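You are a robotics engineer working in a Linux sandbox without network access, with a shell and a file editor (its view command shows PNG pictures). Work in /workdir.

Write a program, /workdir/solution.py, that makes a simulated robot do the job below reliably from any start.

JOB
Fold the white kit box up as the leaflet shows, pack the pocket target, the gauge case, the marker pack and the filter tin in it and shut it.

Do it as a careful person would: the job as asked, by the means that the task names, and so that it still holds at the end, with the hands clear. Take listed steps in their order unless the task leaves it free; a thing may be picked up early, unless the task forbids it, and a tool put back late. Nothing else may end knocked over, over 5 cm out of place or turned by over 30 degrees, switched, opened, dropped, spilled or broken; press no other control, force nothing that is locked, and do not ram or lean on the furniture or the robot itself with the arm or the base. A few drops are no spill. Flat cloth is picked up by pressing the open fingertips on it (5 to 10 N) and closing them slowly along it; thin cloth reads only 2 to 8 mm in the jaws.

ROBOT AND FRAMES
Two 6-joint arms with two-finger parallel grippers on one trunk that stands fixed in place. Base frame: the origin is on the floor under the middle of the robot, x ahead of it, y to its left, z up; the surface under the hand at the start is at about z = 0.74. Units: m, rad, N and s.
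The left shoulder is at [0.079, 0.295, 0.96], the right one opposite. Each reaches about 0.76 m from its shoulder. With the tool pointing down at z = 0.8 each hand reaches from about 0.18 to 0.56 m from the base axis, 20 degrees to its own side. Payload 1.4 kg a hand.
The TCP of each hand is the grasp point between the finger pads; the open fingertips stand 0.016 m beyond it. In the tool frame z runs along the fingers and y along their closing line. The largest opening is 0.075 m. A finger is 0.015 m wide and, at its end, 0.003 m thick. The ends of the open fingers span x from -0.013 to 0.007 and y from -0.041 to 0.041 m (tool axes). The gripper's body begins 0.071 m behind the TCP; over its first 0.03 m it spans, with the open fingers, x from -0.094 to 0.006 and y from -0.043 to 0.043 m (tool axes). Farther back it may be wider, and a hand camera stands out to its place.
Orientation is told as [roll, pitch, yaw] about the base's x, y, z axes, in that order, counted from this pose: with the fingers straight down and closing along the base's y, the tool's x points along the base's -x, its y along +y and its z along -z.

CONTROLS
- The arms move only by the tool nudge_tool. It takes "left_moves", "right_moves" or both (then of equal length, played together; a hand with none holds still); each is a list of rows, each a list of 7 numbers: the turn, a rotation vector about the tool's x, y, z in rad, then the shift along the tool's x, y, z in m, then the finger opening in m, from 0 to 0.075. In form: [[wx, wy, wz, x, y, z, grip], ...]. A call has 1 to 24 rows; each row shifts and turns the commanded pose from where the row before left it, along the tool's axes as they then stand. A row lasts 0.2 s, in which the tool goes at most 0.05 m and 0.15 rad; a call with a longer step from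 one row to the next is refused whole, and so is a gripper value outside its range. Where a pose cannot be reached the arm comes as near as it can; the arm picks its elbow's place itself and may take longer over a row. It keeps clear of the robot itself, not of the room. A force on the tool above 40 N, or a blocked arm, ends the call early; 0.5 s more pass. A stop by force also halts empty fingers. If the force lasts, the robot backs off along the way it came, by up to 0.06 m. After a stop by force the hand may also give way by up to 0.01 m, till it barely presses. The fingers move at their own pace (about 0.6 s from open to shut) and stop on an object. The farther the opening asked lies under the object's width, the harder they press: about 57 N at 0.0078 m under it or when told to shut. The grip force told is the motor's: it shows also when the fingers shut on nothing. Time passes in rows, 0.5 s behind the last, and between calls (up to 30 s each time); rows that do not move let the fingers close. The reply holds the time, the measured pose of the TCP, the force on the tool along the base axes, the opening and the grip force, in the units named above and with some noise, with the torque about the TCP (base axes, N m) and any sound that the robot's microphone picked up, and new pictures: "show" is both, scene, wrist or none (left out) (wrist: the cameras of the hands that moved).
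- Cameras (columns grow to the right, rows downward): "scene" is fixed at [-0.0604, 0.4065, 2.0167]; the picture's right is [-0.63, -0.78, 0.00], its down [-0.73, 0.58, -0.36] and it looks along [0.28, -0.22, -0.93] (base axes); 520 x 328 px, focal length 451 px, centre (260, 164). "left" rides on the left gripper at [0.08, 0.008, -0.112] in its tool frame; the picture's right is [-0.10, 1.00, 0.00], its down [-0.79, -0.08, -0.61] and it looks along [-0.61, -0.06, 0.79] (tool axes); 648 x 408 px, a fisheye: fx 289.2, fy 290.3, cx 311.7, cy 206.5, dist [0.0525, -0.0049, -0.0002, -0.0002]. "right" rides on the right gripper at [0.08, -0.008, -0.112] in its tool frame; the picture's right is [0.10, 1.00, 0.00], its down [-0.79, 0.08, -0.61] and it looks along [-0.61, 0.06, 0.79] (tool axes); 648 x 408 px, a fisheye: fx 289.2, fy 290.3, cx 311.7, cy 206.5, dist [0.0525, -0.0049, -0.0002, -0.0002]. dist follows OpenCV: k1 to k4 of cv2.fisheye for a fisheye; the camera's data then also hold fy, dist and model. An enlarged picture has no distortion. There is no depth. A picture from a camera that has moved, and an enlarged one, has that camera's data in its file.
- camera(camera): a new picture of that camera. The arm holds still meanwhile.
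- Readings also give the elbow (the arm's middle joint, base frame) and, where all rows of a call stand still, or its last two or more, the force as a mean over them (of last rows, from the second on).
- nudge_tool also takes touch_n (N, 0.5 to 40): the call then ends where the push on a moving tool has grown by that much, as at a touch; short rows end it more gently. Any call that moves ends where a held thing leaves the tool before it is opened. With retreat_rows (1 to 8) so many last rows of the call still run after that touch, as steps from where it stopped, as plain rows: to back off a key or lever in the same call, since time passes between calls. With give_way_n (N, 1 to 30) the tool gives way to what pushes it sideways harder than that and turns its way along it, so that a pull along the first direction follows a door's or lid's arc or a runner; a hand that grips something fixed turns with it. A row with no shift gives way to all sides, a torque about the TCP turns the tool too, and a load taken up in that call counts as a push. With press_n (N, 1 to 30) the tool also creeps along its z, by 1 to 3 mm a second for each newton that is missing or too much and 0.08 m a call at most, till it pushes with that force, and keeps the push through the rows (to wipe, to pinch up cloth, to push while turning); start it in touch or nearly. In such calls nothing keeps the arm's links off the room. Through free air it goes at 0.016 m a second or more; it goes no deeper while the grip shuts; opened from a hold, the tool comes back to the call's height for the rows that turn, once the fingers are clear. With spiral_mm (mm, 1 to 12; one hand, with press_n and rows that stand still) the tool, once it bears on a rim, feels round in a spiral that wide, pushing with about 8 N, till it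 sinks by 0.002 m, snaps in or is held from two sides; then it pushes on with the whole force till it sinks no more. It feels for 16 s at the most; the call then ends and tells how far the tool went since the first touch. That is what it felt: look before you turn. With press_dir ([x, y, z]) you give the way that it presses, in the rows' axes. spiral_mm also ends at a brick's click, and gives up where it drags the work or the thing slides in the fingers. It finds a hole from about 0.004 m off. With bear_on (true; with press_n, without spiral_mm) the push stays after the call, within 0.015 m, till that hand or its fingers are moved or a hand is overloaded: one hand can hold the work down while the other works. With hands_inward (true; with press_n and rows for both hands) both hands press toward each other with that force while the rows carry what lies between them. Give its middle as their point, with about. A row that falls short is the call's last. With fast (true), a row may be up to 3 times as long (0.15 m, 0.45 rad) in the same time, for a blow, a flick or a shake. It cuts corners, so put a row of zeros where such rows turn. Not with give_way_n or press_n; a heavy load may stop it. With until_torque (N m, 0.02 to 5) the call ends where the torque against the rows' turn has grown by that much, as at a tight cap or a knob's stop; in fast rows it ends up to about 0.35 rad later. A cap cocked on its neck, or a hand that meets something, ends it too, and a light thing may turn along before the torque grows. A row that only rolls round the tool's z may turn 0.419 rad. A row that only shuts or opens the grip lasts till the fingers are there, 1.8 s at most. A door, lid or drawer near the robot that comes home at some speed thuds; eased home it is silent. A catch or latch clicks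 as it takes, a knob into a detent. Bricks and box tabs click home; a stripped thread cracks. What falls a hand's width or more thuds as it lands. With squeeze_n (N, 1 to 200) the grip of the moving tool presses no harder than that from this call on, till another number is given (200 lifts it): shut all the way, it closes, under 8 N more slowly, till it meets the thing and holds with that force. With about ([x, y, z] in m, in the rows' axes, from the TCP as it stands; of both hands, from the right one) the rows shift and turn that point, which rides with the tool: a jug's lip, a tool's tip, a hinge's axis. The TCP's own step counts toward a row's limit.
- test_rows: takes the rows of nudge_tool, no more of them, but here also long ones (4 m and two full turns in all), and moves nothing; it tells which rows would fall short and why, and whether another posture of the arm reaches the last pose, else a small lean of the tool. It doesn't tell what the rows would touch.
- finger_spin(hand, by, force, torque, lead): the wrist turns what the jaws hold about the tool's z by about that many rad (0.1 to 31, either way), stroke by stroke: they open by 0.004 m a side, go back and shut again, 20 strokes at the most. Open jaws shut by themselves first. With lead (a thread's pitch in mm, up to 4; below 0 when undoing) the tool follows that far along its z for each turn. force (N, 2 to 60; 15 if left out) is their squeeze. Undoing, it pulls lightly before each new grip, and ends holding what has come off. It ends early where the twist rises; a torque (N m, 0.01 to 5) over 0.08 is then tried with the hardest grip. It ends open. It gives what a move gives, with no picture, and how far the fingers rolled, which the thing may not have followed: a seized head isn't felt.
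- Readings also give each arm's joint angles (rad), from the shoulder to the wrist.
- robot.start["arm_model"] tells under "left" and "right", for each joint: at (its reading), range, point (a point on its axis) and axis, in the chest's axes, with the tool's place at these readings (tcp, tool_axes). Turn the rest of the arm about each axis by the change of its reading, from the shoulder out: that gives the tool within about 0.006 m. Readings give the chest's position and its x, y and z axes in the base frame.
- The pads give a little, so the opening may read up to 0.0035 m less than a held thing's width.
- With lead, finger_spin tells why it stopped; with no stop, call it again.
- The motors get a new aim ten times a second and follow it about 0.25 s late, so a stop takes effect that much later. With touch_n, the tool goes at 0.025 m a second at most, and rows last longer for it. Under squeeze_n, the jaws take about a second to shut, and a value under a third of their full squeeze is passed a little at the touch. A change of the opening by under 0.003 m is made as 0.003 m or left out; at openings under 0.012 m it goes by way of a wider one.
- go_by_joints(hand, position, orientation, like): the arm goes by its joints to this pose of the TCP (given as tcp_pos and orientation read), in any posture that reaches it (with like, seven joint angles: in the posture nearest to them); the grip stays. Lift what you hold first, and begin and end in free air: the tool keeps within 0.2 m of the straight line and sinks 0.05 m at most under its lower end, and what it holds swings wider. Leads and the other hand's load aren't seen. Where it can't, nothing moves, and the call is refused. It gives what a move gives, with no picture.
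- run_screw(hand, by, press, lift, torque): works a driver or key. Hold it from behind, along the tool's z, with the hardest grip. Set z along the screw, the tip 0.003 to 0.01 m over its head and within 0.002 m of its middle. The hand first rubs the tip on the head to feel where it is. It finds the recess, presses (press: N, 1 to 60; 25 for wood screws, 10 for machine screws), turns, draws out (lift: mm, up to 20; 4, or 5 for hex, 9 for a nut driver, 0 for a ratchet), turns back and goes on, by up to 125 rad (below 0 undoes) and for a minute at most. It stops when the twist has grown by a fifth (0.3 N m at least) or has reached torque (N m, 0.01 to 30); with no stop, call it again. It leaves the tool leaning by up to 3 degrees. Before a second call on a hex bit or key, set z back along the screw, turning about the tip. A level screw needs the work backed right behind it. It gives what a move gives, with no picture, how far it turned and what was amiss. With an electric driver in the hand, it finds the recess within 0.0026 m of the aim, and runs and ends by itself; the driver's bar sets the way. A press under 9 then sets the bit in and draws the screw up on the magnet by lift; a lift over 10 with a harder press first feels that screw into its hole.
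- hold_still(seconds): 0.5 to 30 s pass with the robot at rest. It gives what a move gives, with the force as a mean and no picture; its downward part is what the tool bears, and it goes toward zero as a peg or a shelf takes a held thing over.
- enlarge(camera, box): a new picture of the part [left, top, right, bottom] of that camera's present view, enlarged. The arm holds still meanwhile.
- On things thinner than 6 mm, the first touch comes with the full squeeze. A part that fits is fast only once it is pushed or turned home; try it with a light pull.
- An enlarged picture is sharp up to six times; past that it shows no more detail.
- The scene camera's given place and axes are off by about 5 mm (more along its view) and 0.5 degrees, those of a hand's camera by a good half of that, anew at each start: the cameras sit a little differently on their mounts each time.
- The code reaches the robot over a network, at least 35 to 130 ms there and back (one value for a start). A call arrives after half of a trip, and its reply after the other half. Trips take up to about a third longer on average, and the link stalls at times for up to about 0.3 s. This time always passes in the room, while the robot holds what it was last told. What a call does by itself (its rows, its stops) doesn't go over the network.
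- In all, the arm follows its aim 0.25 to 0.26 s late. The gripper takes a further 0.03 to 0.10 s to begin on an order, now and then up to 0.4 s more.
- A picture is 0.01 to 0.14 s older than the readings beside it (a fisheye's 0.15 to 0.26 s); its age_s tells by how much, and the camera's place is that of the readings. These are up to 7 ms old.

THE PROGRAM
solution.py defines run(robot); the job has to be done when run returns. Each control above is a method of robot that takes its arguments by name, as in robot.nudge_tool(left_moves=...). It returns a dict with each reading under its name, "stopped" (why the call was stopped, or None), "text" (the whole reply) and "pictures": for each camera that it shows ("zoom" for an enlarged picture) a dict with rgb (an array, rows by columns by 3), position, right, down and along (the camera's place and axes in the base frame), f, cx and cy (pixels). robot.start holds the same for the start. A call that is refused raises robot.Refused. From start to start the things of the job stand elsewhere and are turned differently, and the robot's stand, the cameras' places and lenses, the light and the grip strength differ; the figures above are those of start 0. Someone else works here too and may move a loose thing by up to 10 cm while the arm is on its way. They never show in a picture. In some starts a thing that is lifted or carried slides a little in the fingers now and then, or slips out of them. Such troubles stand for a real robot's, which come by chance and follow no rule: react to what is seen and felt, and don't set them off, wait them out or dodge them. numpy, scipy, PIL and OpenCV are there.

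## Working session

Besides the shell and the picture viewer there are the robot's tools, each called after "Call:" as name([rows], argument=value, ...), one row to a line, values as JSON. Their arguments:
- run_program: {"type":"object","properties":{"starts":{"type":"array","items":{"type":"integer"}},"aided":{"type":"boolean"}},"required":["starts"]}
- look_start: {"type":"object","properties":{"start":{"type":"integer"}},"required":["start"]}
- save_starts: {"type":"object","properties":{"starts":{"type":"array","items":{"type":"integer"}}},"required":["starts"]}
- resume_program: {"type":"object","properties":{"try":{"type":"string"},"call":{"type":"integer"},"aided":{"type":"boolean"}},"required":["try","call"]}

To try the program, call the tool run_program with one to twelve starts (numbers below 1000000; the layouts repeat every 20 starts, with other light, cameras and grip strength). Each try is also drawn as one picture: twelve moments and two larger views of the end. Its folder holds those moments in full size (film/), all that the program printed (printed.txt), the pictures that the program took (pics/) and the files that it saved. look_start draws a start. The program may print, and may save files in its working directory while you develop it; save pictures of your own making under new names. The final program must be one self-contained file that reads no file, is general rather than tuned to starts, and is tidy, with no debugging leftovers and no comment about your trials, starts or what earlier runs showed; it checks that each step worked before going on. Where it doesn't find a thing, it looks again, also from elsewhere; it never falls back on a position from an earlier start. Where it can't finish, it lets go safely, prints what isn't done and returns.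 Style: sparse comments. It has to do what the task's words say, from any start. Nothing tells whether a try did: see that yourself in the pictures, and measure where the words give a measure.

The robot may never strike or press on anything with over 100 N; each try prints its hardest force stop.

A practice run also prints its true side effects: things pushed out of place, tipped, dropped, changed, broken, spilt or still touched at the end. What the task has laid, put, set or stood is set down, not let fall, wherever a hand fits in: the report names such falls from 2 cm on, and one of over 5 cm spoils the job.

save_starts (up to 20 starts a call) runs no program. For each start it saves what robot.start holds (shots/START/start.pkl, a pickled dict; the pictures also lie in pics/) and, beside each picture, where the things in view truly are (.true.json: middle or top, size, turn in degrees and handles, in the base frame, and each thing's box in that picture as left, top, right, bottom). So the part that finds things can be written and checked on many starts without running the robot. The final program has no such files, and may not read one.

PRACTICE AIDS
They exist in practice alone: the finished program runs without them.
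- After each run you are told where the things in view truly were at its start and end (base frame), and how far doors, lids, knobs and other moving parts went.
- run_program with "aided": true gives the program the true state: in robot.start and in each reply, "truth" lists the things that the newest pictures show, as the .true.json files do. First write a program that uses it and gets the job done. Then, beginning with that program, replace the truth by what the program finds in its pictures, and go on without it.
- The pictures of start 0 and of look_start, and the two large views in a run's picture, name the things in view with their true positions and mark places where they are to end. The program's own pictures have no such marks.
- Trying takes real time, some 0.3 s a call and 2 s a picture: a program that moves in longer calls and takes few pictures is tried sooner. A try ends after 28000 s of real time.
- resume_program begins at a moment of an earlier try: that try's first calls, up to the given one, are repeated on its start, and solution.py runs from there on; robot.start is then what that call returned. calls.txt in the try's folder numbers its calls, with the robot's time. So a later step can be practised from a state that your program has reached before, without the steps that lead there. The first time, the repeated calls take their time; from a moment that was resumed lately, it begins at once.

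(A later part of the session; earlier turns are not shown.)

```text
truly, parts that move: white kit box right side turns from 90 (shut) to 0 (open) degrees: 0 at the start, 0 to 162.6 on the way, 90.1 at the end; white kit box right back ear turns from 90 (shut) to 0 (open) degrees: 0 at the start, -77.3 to 155.4 on the way, 89.6 at the end; white kit box back wall turns from 90 (shut) to 0 (open) degrees: -0 at the start, -1.3 to 90.5 on the way, 87.5 at the end; white kit box right front ear turns from 90 (shut) to 0 (open) degrees: -0 at the start, -77 to 154.9 on the way, 89.6 at the end; white kit box right lid wing turns from 90 (shut) to 0 (open) degrees: 0 at the start, 0 to 172 on the way, 96.4 at the end; white kit box front wall turns from 90 (shut) to 0 (open) degrees: -0 at the start, -0.1 to 90.7 on the way, 89.5 at the end; white kit box lid flap turns from 90 (shut) to 0 (open) degrees: 0 at the start, -0.1 to 128.4 on the way, 85 at the end; white kit box lid turns from 90 (shut) to 0 (open) degrees: 0 at the start, -0.5 to 94.8 on the way, 94.7 at the end

start 178: the program ran to its end; ended at 1612 s after 657 calls; force stops 2, the hardest at 40 N; side effects: none; picture: runs/120_start178/film.png
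truly, at the start (base frame, m): white kit box middle [0.349, 0.226, 0.741], turned 177.0 degrees; pocket target middle [0.293, -0.184, 0.752], turned -90.0 degrees; white kit box inside top [0.349, 0.225, 0.743], turned 177.0 degrees; gauge case middle [0.293, -0.26, 0.754], turned -90.0 degrees; marker pack middle [0.397, -0.184, 0.753], turned -90.0 degrees; filter tin middle [0.397, -0.26, 0.753], turned -90.0 degrees; white kit box back wall middle [0.343, 0.116, 0.741], turned to -0.0 degrees (shut 90.0, open 0.0); white kit box lid middle [0.338, 0.01, 0.741], turned to 0.0 degrees (shut 90.0, open 0.0); white kit box right back ear middle [0.228, 0.122, 0.741], turned to 0.0 degrees (shut 90.0, open 0.0); white kit box right lid wing middle [0.232, 0.013, 0.741], turned to 0.0 degrees (shut 90.0, open 0.0); white kit box left lid wing middle [0.443, 0.002, 0.741], turned to 0.0 degrees (shut 90.0, open 0.0); white kit box left back ear middle [0.458, 0.11, 0.741], turned to 0.0 degrees (shut 90.0, open 0.0); kit goods tray middle [0.345, -0.222, 0.746], turned -90.0 degrees; white kit box lid flap middle [0.332, -0.091, 0.741], turned to 0.0 degrees (shut 90.0, open 0.0); white kit box right side middle [0.233, 0.232, 0.741], turned to 0.0 degrees (shut 90.0, open 0.0); white kit box left side middle [0.464, 0.22, 0.741], turned to 0.0 degrees (shut 90.0, open 0.0)
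truly, at the end (base frame, m): white kit box middle [0.397, 0.083, 0.741], turned -2.0 degrees; pocket target middle [0.354, 0.122, 0.751], turned 178.0 degrees; white kit box inside top [0.397, 0.085, 0.743], turned -2.0 degrees; gauge case middle [0.438, 0.12, 0.753], turned -2.0 degrees; marker pack middle [0.348, 0.058, 0.752], turned -92.0 degrees; kit goods tray middle [0.345, -0.222, 0.746], turned -90.0 degrees; white kit box wall top middle [0.394, 0.0, 0.79], turned to 83.1 degrees (shut 90.0, open 0.0); white kit box front wall middle [0.394, -0.003, 0.766], turned to 89.4 degrees (shut 90.0, open 0.0); white kit box inner wall middle [0.394, 0.004, 0.767], turned to 96.0 degrees (shut 90.0, open 0.0); white kit box lid flap middle [0.394, 0.008, 0.764], turned to 85.3 degrees (shut 90.0, open 0.0); white kit box left side middle [0.305, 0.086, 0.766], turned to 89.6 degrees (shut 90.0, open 0.0); white kit box left lid wing middle [0.311, 0.091, 0.768], turned to 92.4 degrees (shut 90.0, open 0.0); white kit box lid middle [0.397, 0.09, 0.787], turned to 94.5 degrees (shut 90.0, open 0.0); white kit box left back ear middle [0.335, 0.169, 0.766], turned to 89.9 degrees (shut 90.0, open 0.0); white kit box right side middle [0.488, 0.08, 0.766], turned to 89.9 degrees (shut 90.0, open 0.0); white kit box right lid wing middle [0.484, 0.085, 0.768], turned to 91.4 degrees (shut 90.0, open 0.0)
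truly, parts that move: white kit box back wall turns from 90 (shut) to 0 (open) degrees: -0 at the start, -0.7 to 90.5 on the way, 88.8 at the end; white kit box lid turns from 90 (shut) to 0 (open) degrees: 0 at the start, -0.5 to 94.8 on the way, 94.5 at the end; white kit box right back ear turns from 90 (shut) to 0 (open) degrees: 0 at the start, -54.3 to 155.1 on the way, 85.8 at the end; white kit box right lid wing turns from 90 (shut) to 0 (open) degrees: 0 at the start, 0 to 166 on the way, 91.4 at the end; white kit box left lid wing turns from 90 (shut) to 0 (open) degrees: 0 at the start, 0 to 170.5 on the way, 92.4 at the end; white kit box left back ear turns from 90 (shut) to 0 (open) degrees: 0 at the start, -74.1 to 155.2 on the way, 89.9 at the end; white kit box lid flap turns from 90 (shut) to 0 (open) degrees: 0 at the start, -0.1 to 127.5 on the way, 85.3 at the end; white kit box right side turns from 90 (shut) to 0 (open) degrees: 0 at the start, 0 to 156.6 on the way, 89.9 at the end

start 179: the program ran to its end; ended at 1236 s after 482 calls; force stops 2, the hardest at 40 N; side effects: none; picture: runs/120_start179/film.png
truly, at the start (base frame, m): white kit box middle [0.409, 0.13, 0.741], turned 169.0 degrees; pocket target middle [0.293, -0.284, 0.752], turned -90.0 degrees; white kit box inside top [0.409, 0.128, 0.743], turned 169.0 degrees; gauge case middle [0.293, -0.36, 0.754], turned -90.0 degrees; marker pack middle [0.397, -0.284, 0.753], turned -90.0 degrees; filter tin middle [0.397, -0.36, 0.753], turned -90.0 degrees; white kit box right back ear middle [0.276, 0.043, 0.741], turned to 0.0 degrees (shut 90.0, open 0.0); white kit box right lid wing middle [0.265, -0.066, 0.741], turned to 0.0 degrees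 (shut 90.0, open 0.0); white kit box back wall middle [0.389, 0.021, 0.741], turned to -0.0 degrees (shut 90.0, open 0.0); white kit box lid middle [0.37, -0.083, 0.741], turned to 0.0 degrees (shut 90.0, open 0.0); white kit box right side middle [0.296, 0.151, 0.741], turned to 0.0 degrees (shut 90.0, open 0.0); kit goods tray middle [0.345, -0.322, 0.746], turned -90.0 degrees; white kit box lid flap middle [0.351, -0.182, 0.741], turned to 0.0 degrees (shut 90.0, open 0.0); white kit box left lid wing middle [0.473, -0.105, 0.741], turned to 0.0 degrees (shut 90.0, open 0.0); white kit box left back ear middle [0.503, 0.0, 0.741], turned to 0.0 degrees (shut 90.0, open 0.0); white kit box right front ear middle [0.316, 0.262, 0.741], turned to -0.0 degrees (shut 90.0, open 0.0)
truly, at the end (base frame, m): white kit box middle [0.389, 0.069, 0.741], turned 0.0 degrees; pocket target middle [0.349, 0.102, 0.751], turned -90.0 degrees; white kit box inside top [0.389, 0.071, 0.743], turned 0.0 degrees; kit goods tray middle [0.345, -0.322, 0.746], turned -90.0 degrees; white kit box wall top middle [0.389, -0.014, 0.79], turned to 84.4 degrees (shut 90.0, open 0.0); white kit box front wall middle [0.389, -0.018, 0.766], turned to 89.4 degrees (shut 90.0, open 0.0); white kit box inner wall middle [0.389, -0.011, 0.767], turned to 94.7 degrees (shut 90.0, open 0.0); white kit box lid flap middle [0.389, -0.006, 0.764], turned to 85.2 degrees (shut 90.0, open 0.0); white kit box left side middle [0.298, 0.07, 0.766], turned to 89.6 degrees (shut 90.0, open 0.0); white kit box left lid wing middle [0.304, 0.074, 0.768], turned to 94.3 degrees (shut 90.0, open 0.0); white kit box lid middle [0.389, 0.076, 0.787], turned to 94.5 degrees (shut 90.0, open 0.0); white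 kit box right lid wing middle [0.474, 0.073, 0.768], turned to 96.6 degrees (shut 90.0, open 0.0); white kit box right side middle [0.481, 0.069, 0.766], turned to 90.1 degrees (shut 90.0, open 0.0); white kit box left back ear middle [0.325, 0.153, 0.766], turned to 89.6 degrees (shut 90.0, open 0.0); kit box leaflet middle [0.669, -0.055, 0.873], turned -94.0 degrees; white kit box back wall middle [0.39, 0.157, 0.766], turned to 87.5 degrees (shut 90.0, open 0.0)
truly, parts that move: white kit box right back ear turns from 90 (shut) to 0 (open) degrees: 0 at the start, -78.8 to 155.3 on the way, 89.6 at the end; white kit box right lid wing turns from 90 (shut) to 0 (open) degrees: 0 at the start, 0 to 172 on the way, 96.6 at the end; white kit box back wall turns from 90 (shut) to 0 (open) degrees: -0 at the start, -0.8 to 90.5 on the way, 87.5 at the end; white kit box lid turns from 90 (shut) to 0 (open) degrees: 0 at the start, -0.3 to 94.5 on the way, 94.5 at the end; white kit box right side turns from 90 (shut) to 0 (open) degrees: 0 at the start, 0 to 162.9 on the way, 90.1 at the end; white kit box lid flap turns from 90 (shut) to 0 (open) degrees: 0 at the start, -0.1 to 127.7 on the way, 85.2 at the end; white kit box left lid wing turns from 90 (shut) to 0 (open) degrees: 0 at the start, 0 to 167.4 on the way, 94.3 at the end; white kit box left back ear turns from 90 (shut) to 0 (open) degrees: 0 at the start, -28.2 to 154.1 on the way, 89.6 at the end

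start 160: the program ran to its end; ended at 1253 s after 491 calls; force stops 2, the hardest at 40 N; side effects: none; picture: runs/120_start160/film.png
truly, at the start (base frame, m): white kit box middle [0.345, 0.301, 0.741], turned 175.0 degrees; pocket target middle [0.293, -0.084, 0.752], turned -90.0 degrees; white kit box inside top [0.345, 0.299, 0.743], turned 175.0 degrees; gauge case middle [0.293, -0.16, 0.754], turned -90.0 degrees; marker pack middle [0.397, -0.084, 0.753], turned -90.0 degrees; filter tin middle [0.397, -0.16, 0.753], turned -90.0 degrees; white kit box back wall middle [0.335, 0.19, 0.741], turned to -0.0 degrees (shut 90.0, open 0.0); white kit box right back ear middle [0.22, 0.201, 0.741], turned to 0.0 degrees (shut 90.0, open 0.0); white kit box right side middle [0.229, 0.311, 0.741], turned to 0.0 degrees (shut 90.0, open 0.0); white kit box left back ear middle [0.45, 0.181, 0.741], turned to 0.0 degrees (shut 90.0, open 0.0); white kit box left side middle [0.46, 0.291, 0.741], turned to 0.0 degrees (shut 90.0, open 0.0); white kit box lid middle [0.326, 0.085, 0.741], turned to 0.0 degrees (shut 90.0, open 0.0); white kit box front wall middle [0.354, 0.411, 0.741], turned to -0.0 degrees (shut 90.0, open 0.0); white kit box right lid wing middle [0.221, 0.091, 0.741], turned to 0.0 degrees (shut 90.0, open 0.0); white kit box right front ear middle [0.239, 0.423, 0.741], turned to -0.0 degrees (shut 90.0, open 0.0); white kit box wall top middle [0.357, 0.438, 0.741], turned to -0.0 degrees (shut 90.0, open 0.0)
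truly, at the end (base frame, m): white kit box middle [0.374, 0.065, 0.741], turned -2.0 degrees; pocket target middle [0.336, 0.1, 0.751], turned -92.0 degrees; white kit box inside top [0.374, 0.066, 0.743], turned -2.0 degrees; gauge case middle [0.414, 0.101, 0.753], turned 178.0 degrees; marker pack middle [0.328, 0.038, 0.752], turned -94.0 degrees; filter tin middle [0.421, 0.035, 0.752], turned -92.0 degrees; kit goods tray middle [0.345, -0.122, 0.746], turned -90.0 degrees; white kit box wall top middle [0.372, -0.019, 0.79], turned to 81.5 degrees (shut 90.0, open 0.0); white kit box front wall middle [0.371, -0.022, 0.766], turned to 89.5 degrees (shut 90.0, open 0.0); white kit box inner wall middle [0.372, -0.015, 0.767], turned to 97.5 degrees (shut 90.0, open 0.0); white kit box lid flap middle [0.372, -0.011, 0.763], turned to 85.0 degrees (shut 90.0, open 0.0); white kit box left side middle [0.283, 0.068, 0.766], turned to 89.6 degrees (shut 90.0, open 0.0); white kit box left lid wing middle [0.289, 0.072, 0.767], turned to 93.1 degrees (shut 90.0, open 0.0); white kit box lid middle [0.375, 0.072, 0.786], turned to 94.7 degrees (shut 90.0, open 0.0); white kit box right lid wing middle [0.46, 0.066, 0.768], turned to 96.0 degrees (shut 90.0, open 0.0); white kit box right side middle [0.466, 0.061, 0.766], turned to 89.6 degrees (shut 90.0, open 0.0)
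truly, parts that move: white kit box back wall turns from 90 (shut) to 0 (open) degrees: -0 at the start, -0.7 to 88.7 on the way, 39.3 at the end; white kit box right back ear turns from 90 (shut) to 0 (open) degrees: 0 at the start, -20.7 to 155 on the way, 89.5 at the end; white kit box right side turns from 90 (shut) to 0 (open) degrees: 0 at the start, 0 to 145.2 on the way, 89.6 at the end; white kit box left back ear turns from 90 (shut) to 0 (open) degrees: 0 at the start, -75 to 155.3 on the way, 89.5 at the end; white kit box left side turns from 90 (shut) to 0 (open) degrees: 0 at the start, 0 to 162.6 on the way, 89.6 at the end; white kit box lid turns from 90 (shut) to 0 (open) degrees: 0 at the start, -0.4 to 94.7 on the way, 94.7 at the end; white kit box front wall turns from 90 (shut) to 0 (open) degrees: -0 at the start, -0.1 to 90.6 on the way, 89.5 at the end; white kit box right lid wing turns from 90 (shut) to 0 (open) degrees: 0 at the start, 0 to 171.9 on the way, 96 at the end

start 162: the program ran to its end; ended at 1188 s after 452 calls; force stops 0; side effects: none; picture: runs/120_start162/film.png
truly, at the start (base frame, m): white kit box middle [0.518, 0.29, 0.741], turned -166.0 degrees; pocket target middle [0.443, -0.134, 0.752], turned -90.0 degrees; white kit box inside top [0.518, 0.288, 0.743], turned -166.0 degrees; gauge case middle [0.443, -0.21, 0.754], turned -90.0 degrees; marker pack middle [0.547, -0.134, 0.753], turned -90.0 degrees; filter tin middle [0.547, -0.21, 0.753], turned -90.0 degrees; white kit box right back ear middle [0.432, 0.155, 0.741], turned to 0.0 degrees (shut 90.0, open 0.0); white kit box right side middle [0.405, 0.262, 0.741], turned to 0.0 degrees (shut 90.0, open 0.0); white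 kit box right lid wing middle [0.468, 0.052, 0.741], turned to 0.0 degrees (shut 90.0, open 0.0); white kit box right front ear middle [0.379, 0.371, 0.741], turned to -0.0 degrees (shut 90.0, open 0.0); white kit box back wall middle [0.544, 0.183, 0.741], turned to -0.0 degrees (shut 90.0, open 0.0); white kit box lid middle [0.57, 0.08, 0.741], turned to 0.0 degrees (shut 90.0, open 0.0); white kit box front wall middle [0.491, 0.398, 0.741], turned to -0.0 degrees (shut 90.0, open 0.0); kit goods tray middle [0.495, -0.172, 0.746], turned -90.0 degrees; white kit box lid flap middle [0.594, -0.018, 0.741], turned to 0.0 degrees (shut 90.0, open 0.0); white kit box wall top middle [0.485, 0.424, 0.741], turned to -0.0 degrees (shut 90.0, open 0.0)
truly, at the end (base frame, m): white kit box middle [0.404, 0.066, 0.741], turned -1.0 degrees; pocket target middle [0.365, 0.101, 0.751], turned -92.0 degrees; white kit box inside top [0.405, 0.068, 0.743], turned -1.0 degrees; white kit box wall top middle [0.402, -0.018, 0.79], turned to 83.3 degrees (shut 90.0, open 0.0); kit goods tray middle [0.495, -0.172, 0.746], turned -90.0 degrees; white kit box front wall middle [0.402, -0.021, 0.766], turned to 89.4 degrees (shut 90.0, open 0.0); white kit box inner wall middle [0.403, -0.014, 0.767], turned to 95.7 degrees (shut 90.0, open 0.0); white kit box lid flap middle [0.403, -0.009, 0.763], turned to 85.0 degrees (shut 90.0, open 0.0); white kit box left side middle [0.313, 0.068, 0.766], turned to 89.6 degrees (shut 90.0, open 0.0); white kit box left lid wing middle [0.318, 0.073, 0.767], turned to 92.0 degrees (shut 90.0, open 0.0); white kit box lid middle [0.405, 0.073, 0.786], turned to 94.8 degrees (shut 90.0, open 0.0); white kit box right lid wing middle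 [0.49, 0.068, 0.768], turned to 95.8 degrees (shut 90.0, open 0.0); white kit box right side middle [0.496, 0.064, 0.766], turned to 89.6 degrees (shut 90.0, open 0.0); white kit box left back ear middle [0.342, 0.151, 0.766], turned to 89.6 degrees (shut 90.0, open 0.0)
truly, parts that move: white kit box right back ear turns from 90 (shut) to 0 (open) degrees: 0 at the start, -23 to 154.9 on the way, 89.4 at the end; white kit box right side turns from 90 (shut) to 0 (open) degrees: 0 at the start, 0 to 146.1 on the way, 89.6 at the end; white kit box right lid wing turns from 90 (shut) to 0 (open) degrees: 0 at the start, 0 to 172 on the way, 95.8 at the end; white kit box right front ear turns from 90 (shut) to 0 (open) degrees: -0 at the start, -22.7 to 155.2 on the way, 89.6 at the end; white kit box back wall turns from 90 (shut) to 0 (open) degrees: -0 at the start, -1 to 88.1 on the way, 38.7 at the end; white kit box lid turns from 90 (shut) to 0 (open) degrees: 0 at the start, -0.4 to 94.8 on the way, 94.8 at the end; white kit box front wall turns from 90 (shut) to 0 (open) degrees: -0 at the start, -0.6 to 90.6 on the way, 89.4 at the end; white kit box lid flap turns from 90 (shut) to 0 (open) degrees: 0 at the start, -0.1 to 128 on the way, 85 at the end

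start 165: the program ran to its end; ended at 1172 s after 454 calls; force stops 1, the hardest at 40 N; side effects: none; picture: runs/120_start165/film.png
truly, at the start (base frame, m): white kit box middle [0.513, 0.272, 0.741], turned 165.0 degrees; pocket target middle [0.393, -0.134, 0.752], turned -90.0 degrees; white kit box inside top [0.513, 0.271, 0.743], turned 165.0 degrees; gauge case middle [0.393, -0.21, 0.754], turned -90.0 degrees; marker pack middle [0.497, -0.134, 0.753], turned -90.0 degrees; filter tin middle [0.497, -0.21, 0.753], turned -90.0 degrees; white kit box right lid wing middle [0.354, 0.088, 0.741], turned to 0.0 degrees (shut 90.0, open 0.0); white kit box right back ear middle [0.373, 0.196, 0.741], turned to 0.0 degrees (shut 90.0, open 0.0); white kit box right side middle [0.402, 0.303, 0.741], turned to 0.0 degrees (shut 90.0, open 0.0); white kit box lid middle [0.457, 0.064, 0.741], turned to 0.0 degrees (shut 90.0, open 0.0); white kit box back wall middle [0.484, 0.165, 0.741], turned to -0.0 degrees (shut 90.0, open 0.0); white kit box lid flap middle [0.43, -0.034, 0.741], turned to 0.0 degrees (shut 90.0, open 0.0); white kit box left lid wing middle [0.558, 0.033, 0.741], turned to 0.0 degrees (shut 90.0, open 0.0); white kit box right front ear middle [0.431, 0.411, 0.741], turned to -0.0 degrees (shut 90.0, open 0.0); white kit box left back ear middle [0.596, 0.136, 0.741], turned to 0.0 degrees (shut 90.0, open 0.0); kit goods tray middle [0.445, -0.172, 0.746], turned -90.0 degrees
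truly, at the end (base frame, m): white kit box middle [0.394, 0.071, 0.741], turned 0.0 degrees; pocket target middle [0.352, 0.107, 0.751], turned -90.0 degrees; white kit box inside top [0.394, 0.073, 0.743], turned 0.0 degrees; kit goods tray middle [0.445, -0.172, 0.746], turned -90.0 degrees; white kit box wall top middle [0.394, -0.012, 0.79], turned to 87.0 degrees (shut 90.0, open 0.0); white kit box front wall middle [0.394, -0.016, 0.766], turned to 89.4 degrees (shut 90.0, open 0.0); white kit box inner wall middle [0.394, -0.009, 0.766], turned to 92.1 degrees (shut 90.0, open 0.0); white kit box lid flap middle [0.394, -0.004, 0.763], turned to 84.9 degrees (shut 90.0, open 0.0); white kit box left side middle [0.302, 0.071, 0.766], turned to 89.6 degrees (shut 90.0, open 0.0); white kit box left lid wing middle [0.309, 0.076, 0.768], turned to 94.6 degrees (shut 90.0, open 0.0); white kit box lid middle [0.394, 0.078, 0.786], turned to 94.8 degrees (shut 90.0, open 0.0); white kit box right lid wing middle [0.479, 0.076, 0.768], turned to 97.0 degrees (shut 90.0, open 0.0); white kit box right side middle [0.485, 0.071, 0.766], turned to 90.2 degrees (shut 90.0, open 0.0); white kit box left back ear middle [0.329, 0.154, 0.766], turned to 89.6 degrees (shut 90.0, open 0.0)
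truly, parts that move: white kit box right lid wing turns from 90 (shut) to 0 (open) degrees: 0 at the start, 0 to 172 on the way, 97 at the end; white kit box right back ear turns from 90 (shut) to 0 (open) degrees: 0 at the start, -47.2 to 155.3 on the way, 89.6 at the end; white kit box right side turns from 90 (shut) to 0 (open) degrees: 0 at the start, 0 to 154.3 on the way, 90.2 at the end; white kit box lid turns from 90 (shut) to 0 (open) degrees: 0 at the start, -0.8 to 94.8 on the way, 94.8 at the end; white kit box back wall turns from 90 (shut) to 0 (open) degrees: -0 at the start, -0.8 to 89.6 on the way, 39.7 at the end; white kit box lid flap turns from 90 (shut) to 0 (open) degrees: 0 at the start, -0.1 to 128.2 on the way, 84.9 at the end; white kit box left lid wing turns from 90 (shut) to 0 (open) degrees: 0 at the start, 0 to 169.6 on the way, 94.6 at the end; white kit box right front ear turns from 90 (shut) to 0 (open) degrees: -0 at the start, -46.9 to 154.6 on the way, 89.6 at the end

start 149: the program ran to its end; ended at 1426 s after 565 calls; force stops 1, the hardest at 40 N; side effects: none; picture: runs/120_start149/film.png
truly, at the start (base frame, m): white kit box middle [0.413, 0.218, 0.741], turned -171.0 degrees; pocket target middle [0.343, -0.184, 0.752], turned -90.0 degrees; white kit box inside top [0.414, 0.216, 0.743], turned -171.0 degrees; gauge case middle [0.343, -0.26, 0.754], turned -90.0 degrees; marker pack middle [0.447, -0.184, 0.753], turned -90.0 degrees; filter tin middle [0.447, -0.26, 0.753], turned -90.0 degrees; kit goods tray middle [0.395, -0.222, 0.746], turned -90.0 degrees; white kit box right back ear middle [0.317, 0.09, 0.741], turned to 0.0 degrees (shut 90.0, open 0.0); white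 kit box lid flap middle [0.465, -0.095, 0.741], turned to 0.0 degrees (shut 90.0, open 0.0); white kit box right lid wing middle [0.345, -0.016, 0.741], turned to 0.0 degrees (shut 90.0, open 0.0); white kit box right side middle [0.299, 0.199, 0.741], turned to 0.0 degrees (shut 90.0, open 0.0); white kit box back wall middle [0.431, 0.109, 0.741], turned to -0.0 degrees (shut 90.0, open 0.0); white kit box lid middle [0.449, 0.005, 0.741], turned to 0.0 degrees (shut 90.0, open 0.0); white kit box right front ear middle [0.281, 0.31, 0.741], turned to -0.0 degrees (shut 90.0, open 0.0); white kit box left lid wing middle [0.553, 0.019, 0.741], turned to 0.0 degrees (shut 90.0, open 0.0); white kit box left back ear middle [0.545, 0.128, 0.741], turned to 0.0 degrees (shut 90.0, open 0.0)
truly, at the end (base frame, m): white kit box middle [0.4, 0.055, 0.741], turned -4.0 degrees; pocket target middle [0.36, 0.094, 0.751], turned -94.0 degrees; white kit box inside top [0.4, 0.057, 0.743], turned -4.0 degrees; gauge case middle [0.442, 0.09, 0.753], turned -93.0 degrees; marker pack middle [0.352, 0.032, 0.752], turned -94.0 degrees; filter tin middle [0.45, 0.025, 0.752], turned -93.0 degrees; kit goods tray middle [0.395, -0.222, 0.746], turned -90.0 degrees; white kit box wall top middle [0.395, -0.028, 0.79], turned to 84.1 degrees (shut 90.0, open 0.0); white kit box front wall middle [0.394, -0.031, 0.766], turned to 89.4 degrees (shut 90.0, open 0.0); white kit box inner wall middle [0.395, -0.024, 0.767], turned to 95.0 degrees (shut 90.0, open 0.0); white kit box lid flap middle [0.395, -0.02, 0.764], turned to 85.1 degrees (shut 90.0, open 0.0); white kit box left side middle [0.308, 0.061, 0.766], turned to 89.6 degrees (shut 90.0, open 0.0); white kit box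 left lid wing middle [0.315, 0.065, 0.768], turned to 93.7 degrees (shut 90.0, open 0.0); white kit box lid middle [0.4, 0.062, 0.786], turned to 94.7 degrees (shut 90.0, open 0.0); white kit box right side middle [0.491, 0.049, 0.766], turned to 90.1 degrees (shut 90.0, open 0.0); white kit box right lid wing middle [0.486, 0.054, 0.768], turned to 94.3 degrees (shut 90.0, open 0.0)
truly, parts that move: white kit box right back ear turns from 90 (shut) to 0 (open) degrees: 0 at the start, -78.8 to 155.4 on the way, 89.8 at the end; white kit box lid flap turns from 90 (shut) to 0 (open) degrees: 0 at the start, -0.1 to 128.2 on the way, 85.1 at the end; white kit box right lid wing turns from 90 (shut) to 0 (open) degrees: 0 at the start, 0 to 172 on the way, 94.3 at the end; white kit box right side turns from 90 (shut) to 0 (open) degrees: 0 at the start, 0 to 163 on the way, 90.1 at the end; white kit box back wall turns from 90 (shut) to 0 (open) degrees: -0 at the start, -0.8 to 90.3 on the way, 39.7 at the end; white kit box lid turns from 90 (shut) to 0 (open) degrees: 0 at the start, -0.5 to 94.8 on the way, 94.7 at the end; white kit box right front ear turns from 90 (shut) to 0 (open) degrees: -0 at the start, -78.8 to 155.4 on the way, 89.6 at the end; white kit box left lid wing turns from 90 (shut) to 0 (open) degrees: 0 at the start, 0 to 169.8 on the way, 93.7 at the end

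start 144: the program ran to its end; ended at 1429 s after 576 calls; force stops 2, the hardest at 40 N; side effects: none; picture: runs/120_start144/film.png
truly, at the start (base frame, m): white kit box middle [0.483, 0.223, 0.741], turned 173.0 degrees; pocket target middle [0.393, -0.184, 0.752], turned -90.0 degrees; white kit box inside top [0.483, 0.221, 0.743], turned 173.0 degrees; gauge case middle [0.393, -0.26, 0.754], turned -90.0 degrees; marker pack middle [0.497, -0.184, 0.753], turned -90.0 degrees; filter tin middle [0.497, -0.26, 0.753], turned -90.0 degrees; white kit box right back ear middle [0.355, 0.128, 0.741], turned to 0.0 degrees (shut 90.0, open 0.0); white kit box right lid wing middle [0.351, 0.018, 0.741], turned to 0.0 degrees (shut 90.0, open 0.0); kit goods tray middle [0.445, -0.222, 0.746], turned -90.0 degrees; white kit box right side middle [0.368, 0.237, 0.741], turned to 0.0 degrees (shut 90.0, open 0.0); white kit box back wall middle [0.469, 0.113, 0.741], turned to -0.0 degrees (shut 90.0, open 0.0); white kit box lid flap middle [0.443, -0.092, 0.741], turned to 0.0 degrees (shut 90.0, open 0.0); white kit box lid middle [0.456, 0.008, 0.741], turned to 0.0 degrees (shut 90.0, open 0.0); white kit box left lid wing middle [0.56, -0.008, 0.741], turned to 0.0 degrees (shut 90.0, open 0.0); white kit box right front ear middle [0.382, 0.349, 0.741], turned to -0.0 degrees (shut 90.0, open 0.0); white kit box left back ear middle [0.584, 0.099, 0.741], turned to 0.0 degrees (shut 90.0, open 0.0)
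truly, at the end (base frame, m): white kit box middle [0.384, 0.065, 0.741], turned -1.0 degrees; pocket target middle [0.345, 0.101, 0.751], turned -92.0 degrees; white kit box inside top [0.384, 0.067, 0.743], turned -1.0 degrees; kit goods tray middle [0.445, -0.222, 0.746], turned -90.0 degrees; white kit box wall top middle [0.382, -0.018, 0.79], turned to 86.9 degrees (shut 90.0, open 0.0); white kit box front wall middle [0.382, -0.021, 0.766], turned to 89.4 degrees (shut 90.0, open 0.0); white kit box inner wall middle [0.382, -0.014, 0.766], turned to 92.3 degrees (shut 90.0, open 0.0); white kit box lid flap middle [0.383, -0.01, 0.763], turned to 84.9 degrees (shut 90.0, open 0.0); white kit box left side middle [0.292, 0.067, 0.766], turned to 89.6 degrees (shut 90.0, open 0.0); white kit box left lid wing middle [0.298, 0.071, 0.767], turned to 92.6 degrees (shut 90.0, open 0.0); white kit box lid middle [0.384, 0.072, 0.786], turned to 94.8 degrees (shut 90.0, open 0.0); white kit box right lid wing middle [0.469, 0.069, 0.768], turned to 95.1 degrees (shut 90.0, open 0.0); white kit box right side middle [0.475, 0.064, 0.766], turned to 90.3 degrees (shut 90.0, open 0.0); white kit box left back ear middle [0.32, 0.15, 0.766], turned to 89.5 degrees (shut 90.0, open 0.0)
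truly, parts that move: white kit box right back ear turns from 90 (shut) to 0 (open) degrees: 0 at the start, -55.8 to 155 on the way, 89.5 at the end; white kit box right lid wing turns from 90 (shut) to 0 (open) degrees: 0 at the start, 0 to 172 on the way, 95.1 at the end; white kit box right side turns from 90 (shut) to 0 (open) degrees: 0 at the start, 0 to 157 on the way, 90.3 at the end; white kit box back wall turns from 90 (shut) to 0 (open) degrees: -0 at the start, -0.7 to 90.5 on the way, 90.5 at the end; white kit box lid flap turns from 90 (shut) to 0 (open) degrees: 0 at the start, -0.1 to 127.9 on the way, 84.9 at the end; white kit box lid turns from 90 (shut) to 0 (open) degrees: 0 at the start, -0.8 to 94.8 on the way, 94.8 at the end; white kit box left lid wing turns from 90 (shut) to 0 (open) degrees: 0 at the start, 0 to 169 on the way, 92.6 at the end; white kit box right front ear turns from 90 (shut) to 0 (open) degrees: -0 at the start, -55.5 to 155.1 on the way, 89.6 at the end
```

```bash
cd /workdir/dev; python3 ft.py 120 | cut -c1-400 | head -100; grep -h -o "## .*" ../runs/120*/say.txt | sort | uniq -c | sort -rn | head -20
```

```text
144 13/6/4/2/12/2/5/2 -40,35 46,37 -43,-29 53,-29 | 43:take#1@128,-10:F40 150:flatten#1@-77,-10:blk 339:lever#3@95,238:F40
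149 9/6/4/2/14/2/2/5/2 -43,36 39,38 -46,-26 52,-26 | 283:lever#4@83,237:blk 374:lever#2@-103,233:F40
150 8/6/4/2/7/2/5/2 -42,35 45,37 -44,-30 53,-30 | 87:lever#3@-93,-10:blk 99:lever#3@-104,-9:F40
157 6/6/5/2/10/1/2/5/2 -43,37 37,36 -46,-27 51,-27 | 215:seat_tabs#6@60,-83:left hand out of reach, a
160 9/6/4/2/9/2/5/2 -39,34 39,37 -45,-29 48,-28 | 61:flatten#1@-76,-13:blk 97:lever#2@112,-10:F40 309:take#1@-112,231:F40 347:overfold#0@-3,281:left
162 8/6/4/2/7/2/5/2 -40,34 46,36 -39,-31 54,-30 | 87:flatten#1@-72,-9:blk
165 8/6/4/2/7/2/5/2 -42,36 42,38 -44,-28 52,-27 | 32:lever#2@110,-10:F40
172 7/6/4/2/7/3/1/7/2 -41,35 40,36 -46,-29 51,-30 | 50:flatten#1@-79,-10:blk 382:reach_for#0@-98,-398:body
178 14/6/5/2/16/1/2/5/2 -44,37 40,38 -48,-27 51,-27 | 86:flatten#1@-82,-11:blk 122:lever#2@114,-9:F40 133:lever#2@114,-9:F40
179 9/6/4/2/8/2/5/2 -40,33 47,37 -45,-29 56,-30 | 73:lever#2@112,-12:F40 84:lever#2@112,-11:F40
    358 ## head pan, tilt: [-0.021, 1.096]   
      2 ## head pan, tilt: [-0.021, 1.096] flap=90  
      1 ## right hand out of reach, approached as far as the arm can: row 10 (row 10: the arm would meet the robot's body; short by 0.002 m and 0.087 rad)   !! right hand out of reach, approached as far as the arm can: row 10 (row 10: the arm would meet the robot's body; short by 0.002 m and 0.087 rad)
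      1 ## left hand out of reach, approached as far as the arm can: row 1 (row 1: the arm can't take that pose from this posture; short by 0.0 m and 0.07 rad) ## head pan, tilt: [-0.021, 1.096] inner=112 top=66  !! left hand out of reach, approached as far as the arm can: row 1 (row 1: the arm can't take that pose from this posture; short by 0.0 m and 0.07 rad)
      1 ## head pan, tilt: [-0.021, 1.096] wingR=98  
      1 ## head pan, tilt: [-0.021, 1.096] wingR=26  
      1 ## head pan, tilt: [-0.021, 1.096] wingR=168  
      1 ## head pan, tilt: [-0.021, 1.096] wingR=16  
      1 ## head pan, tilt: [-0.021, 1.096] wingR=138  
      1 ## head pan, tilt: [-0.021, 1.096] wingR=12  
      1 ## head pan, tilt: [-0.021, 1.096] wingL=94  
      1 ## head pan, tilt: [-0.021, 1.096] wingL=89  
      1 ## head pan, tilt: [-0.021, 1.096] wingL=43  
      1 ## head pan, tilt: [-0.021, 1.096] wingL=18  
      1 ## head pan, tilt: [-0.021, 1.096] wingL=170  
      1 ## head pan, tilt: [-0.021, 1.096] wingL=164  
      1 ## head pan, tilt: [-0.021, 1.096] wingL=16  
      1 ## head pan, tilt: [-0.021, 1.096] wingL=134  
      1 ## head pan, tilt: [-0.021, 1.096] top=83 inner=96  
      1 ## head pan, tilt: [-0.021, 1.096] top=58  
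```

```bash
cd /workdir/src; wc -l *.py; cat a_geom.py
```

```text
  247 a_geom.py
  293 b_see.py
  315 c_arm.py
  298 d_fold.py
  608 e_job.py
 1761 total
"""Fold the white kit box, pack the four goods in it and shut it.

The hand cameras fit a hinged model of the card to its edges. Every step looks
first, acts on what it saw, and is done again until a new look shows it done.
Box coordinates are in mm from the middle of the base: X to its right side,
Y to the lid, Z up from the table. Angles are in degrees unless they are joints.
"""
import re
from contextlib import suppress
from copy import copy
from itertools import product

import cv2
import numpy as np
from scipy.ndimage import distance_transform_edt, map_coordinates
from scipy.optimize import least_squares
from scipy.spatial.transform import Rotation

MM = 0.001
TABLE = 0.74
HALF = 1.5 * MM  # half the card's thickness
UP = np.array([0.0, 0.0, 1.0])
DOWN = np.diag([-1.0, 1.0, -1.0])  # the tool's axes at orientation zero


class Fault(Exception):
    """A move was refused, stopped or fell short."""


class Unfinished(Exception):
    """A step cannot be completed."""


# ---------------------------------------------------------------- geometry

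def sin(deg):
    return np.sin(np.radians(deg))


def cos(deg):
    return np.cos(np.radians(deg))


def wrap(deg):
    return (deg + 180) % 360 - 180


def norm(v):
    return float(np.linalg.norm(v))


def unit(v):
    return np.asarray(v, float) / norm(v)


def skew(a):
    return np.array([[0, -a[2], a[1]], [a[2], 0, -a[0]], [-a[1], a[0], 0]])


def matrix(rotvec):
    return Rotation.from_rotvec(np.asarray(rotvec, float)).as_matrix()


def rotvec(R):
    return Rotation.from_matrix(R).as_rotvec()


def about(axis, deg):
    K = skew(axis)
    return np.eye(3) + sin(deg) * K + (1 - cos(deg)) * K @ K


def tool(along, camera_side):
    """Tool axes with the fingers along one direction and the camera toward another."""
    z = unit(along)
    x = unit(camera_side - z * (z @ camera_side))
    return np.array([x, np.cross(z, x), z]).T


def most(works, low, high):
    return next(filter(works, np.arange(high, low, -3.0)), low)


def inside(polygon, xy):
    a, b = polygon, np.roll(polygon, -1, 0)
    x, y = xy[:, :1], xy[:, 1:2]
    rise = np.where(b[:, 1] == a[:, 1], 1, b[:, 1] - a[:, 1])
    crossing = a[:, 0] + (y - a[:, 1]) * (b[:, 0] - a[:, 0]) / rise
    return (((a[:, 1] > y) != (b[:, 1] > y)) & (x < crossing)).sum(1) % 2 == 1


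# ---------------------------------------------------------------- the card

def blank_panels():
    """name: (parent, a point of its crease, the crease's axis, its outline on the flat blank)"""
    def both(*half):
        return list(half) + [(-x, y) for x, y in half[::-1]]

    panels = {
        'base': (None, None, None, both((91.5, -86.5), (91.5, 86.5))),
        'front': ('base', (0, -86.5), (-1, 0), both((92.5, -134.7), (92.5, -94), (91.2, -86.5))),
        'top': ('front', (0, -134.7), (-1, 0), both((88.7, -141.5), (88.7, -134.7))),
        'inner': ('top', (0, -141.5), (-1, 0), both(
            (32, -187.1), (34.5, -190.1), (65.5, -190.1), (68, -187.1), (85.7, -187.1), (88.7, -141.5))),
        'back': ('base', (0, 86.5), (1, 0), both((91.1, 86.5), (91.1, 134.7))),
        'lid': ('back', (0, 134.7), (1, 0), both((87.3, 134.7), (87.3, 297.5))),
        'flap': ('lid', (0, 297.7), (1, 0), both((81.6, 297.5), (70.3, 335.8))),
    }
    side = [(91.5, -83.2), (139, -83.2), (139, 83.2), (91.5, 83.2)]
    front_ear = [(94, -142.9), (127.2, -142.9), (137.1, -122.8), (137.1, -83.2), (94, -83.2)]
    back_ear = [(93.8, 83.2), (137.1, 83.2), (137.1, 118.3), (127, 138.4), (93.8, 138.4)]
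    wing = [(87.3, 140), (95, 141.8), (105.4, 149.6), (116.7, 164.8), (126.4, 183.8), (126.4, 274), (87.3, 290)]
    for end, s in (('R', 1), ('L', -1)):
        def mirror(outline):
            return [(s * x, y) for x, y in outline][::s]
        panels['side' + end] = ('base', (s * 91.5, 0), (0, -s), mirror(side))
        panels['fear' + end] = ('side' + end, (0, -83.2), (-1, 0), mirror(front_ear))
        panels['bear' + end] = ('side' + end, (0, 83.2), (1, 0), mirror(back_ear))
        panels['wing' + end] = ('lid', (s * 87, 0), (0, -s), mirror(wing))
    return panels


PANELS = blank_panels()
NAMES = list(PANELS)
OUTLINES = {name: np.array(panel[3]) * MM for name, panel in PANELS.items()}
SLOTS = [np.array([(a, -77.5), (b, -77.5), (b, -81.5), (a, -81.5)]) * MM for a, b in ((32, 68), (-68, -32))]


def hangs_on(panel, crease):
    return panel is not None and (panel == crease or hangs_on(PANELS[panel][0], crease))


def edge_samples(step=4 * MM):
    """Rows (panel, x, y, tangent x, tangent y, is it cut or a crease) round the panels of the flat blank."""
    rows = []
    for k, name in enumerate(NAMES):
        for outline in [OUTLINES[name]] + (SLOTS if name == 'base' else []):
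            for a, b in zip(outline, np.roll(outline, -1, 0)):
                n, t = round(norm(b - a) / step), unit(b - a)
                for f in (np.arange(n) + 0.5) / max(n, 1):
                    p = a + f * (b - a)
                    beyond = (p + 0.3 * MM * np.array([t[1], -t[0]]))[None]
                    joined = any(inside(OUTLINES[other], beyond)[0] for other in NAMES if other != name)
                    rows.append((k, *p, *t, not joined))
    return np.array(rows)


EDGES = edge_samples()
OWNER, CUT = EDGES[:, 0].astype(int), EDGES[:, 5] > 0
FACES = {name: 0.85 * EDGES[OWNER == k][::2, 1:3] + 0.15 * OUTLINES[name].mean(0) for k, name in enumerate(NAMES)}
MOVED_BY = {crease: np.array([hangs_on(name, crease) for name in NAMES]) for crease in NAMES}


class Crease:
    """A point of a crease, its axis, and how far from it a panel's edge lies."""

    def __init__(self, point, axis, up, width):
        self.point, self.axis, self.up, self.width = point, axis, up, width
        self.out = np.cross(up, axis)

    def way(self, deg):
        return self.out * cos(deg) + self.up * sin(deg)

    def edge(self, deg):
        return self.point + self.width * self.way(deg) - HALF * self.way(deg + 90)


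class Box:
    """Where the card lies on the table, and how far each crease is folded."""

    def __init__(self, pose, angles=()):
        self.pose = np.array(pose, float)
        self.angles = {**dict.fromkeys(NAMES[1:], 0.0), **dict(angles)}
        self.R = about(UP, self.pose[2])
        self.frames = {'base': (self.R, self.at(0, 0, 1.5))}
        for name in NAMES[1:]:
            parent, point, axis, _ = PANELS[name]
            R, t = self.frames[parent]
            Q, o = about([*axis, 0], self.angles[name]), np.r_[point, 0] * MM
            self.frames[name] = (R @ Q, t + R @ (o - Q @ o))

    def __getitem__(self, name):
        """A crease's angle; 'roll' is the wall top and the inner wall together."""
        return self.angles['top'] + self.angles['inner'] if name == 'roll' else self.angles[name]

    def bent(self, roll=None, **angles):
        if roll is not None:
            top = np.interp(roll, (0, 15, 50, 115, 180), (0, 4, 5, 39, 81))
            angles.update(top=top, inner=roll - top)
        return Box(self.pose, {**self.angles, **angles})

    def moved(self, pose):
        return Box(pose, self.angles)

    def at(self, X, Y, Z=0.0):
        return np.r_[self.pose[:2], TABLE] + self.way(X, Y, Z) * MM

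    def way(self, X, Y, Z=0.0):
        return self.R @ np.array([X, Y, Z], float)

    def local(self, p):
        return (p - self.at(0, 0)) @ self.R / MM

    def on(self, name, X, Y, Z=0.0):
        """Where a point of the flat blank has gone with its panel, and that panel's axes."""
        R, t = self.frames[name]
        return t + R @ np.array([X, Y, Z]) * MM, R

    def crease(self, name, edge):
        parent, point, axis, _ = ('front', (0, -139), (-1, 0), None) if name == 'roll' else PANELS[name]
        point, axis, edge = np.r_[point, 0.0], np.r_[axis, 0.0], np.r_[edge, 0.0]
        foot = point + axis * ((edge - point) @ axis)
        p, R = self.on(parent, *foot)
        return Crease(p, R @ axis, R @ UP, norm(edge - foot) * MM)

    def rim(self):
        """Points of the panels' edges, with their tangents, outward directions and panel normals."""
        R, t = (np.array(v)[OWNER] for v in zip(*self.frames.values()))
        points = t + np.einsum('nij,nj->ni', R[:, :, :2], EDGES[:, 1:3])
        tangents = np.einsum('nij,nj->ni', R[:, :, :2], EDGES[:, 3:5])
        return points, tangents, np.cross(tangents, R[:, :, 2]), R[:, :, 2]

    def shadow(self, eye, panels, cell, n):
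        """What these panels hide of the table from the eye, on a grid round the base's middle."""
        shape = np.zeros((2 * n + 1,) * 2, 'u1')
        for name in panels:
            R, t = self.frames[name]
            rays = t + OUTLINES[name] @ R[:, :2].T - eye
            corners = eye + rays * (eye[2] - TABLE) / np.maximum(-rays[:, 2:], 0.02) - self.at(0, 0)
            cv2.fillPoly(shape, [np.round((corners[:, 1::-1] / cell + n) * 16).astype('i4')], 1, shift=4)
        return shape > 0

    def cuts(self, eye, points, owner=None, reach=np.inf):
        """Whether the card crosses the rays through these points, within `reach` times their length."""
        hit = np.zeros(len(points), bool)
        for k, (name, (R, t)) in enumerate(self.frames.items()):
            e, Q = (eye - t) @ R, (points - t) @ R
            drop = e[2] - Q[:, 2]
            s = e[2] / np.where(np.abs(drop) < 1e-9, 1e-9, drop)
            xy = e[:2] + s[:, None] * (Q[:, :2] - e[:2])
            outline = OUTLINES[name]
            near = (s > 0) & (s < reach) & ~hit & (xy > outline.min(0)).all(1) & (xy < outline.max(0)).all(1)
            if owner is not None:
                near &= owner != k
            if near.any():
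                hit[near] = inside(outline, xy[near])
        return hit
```

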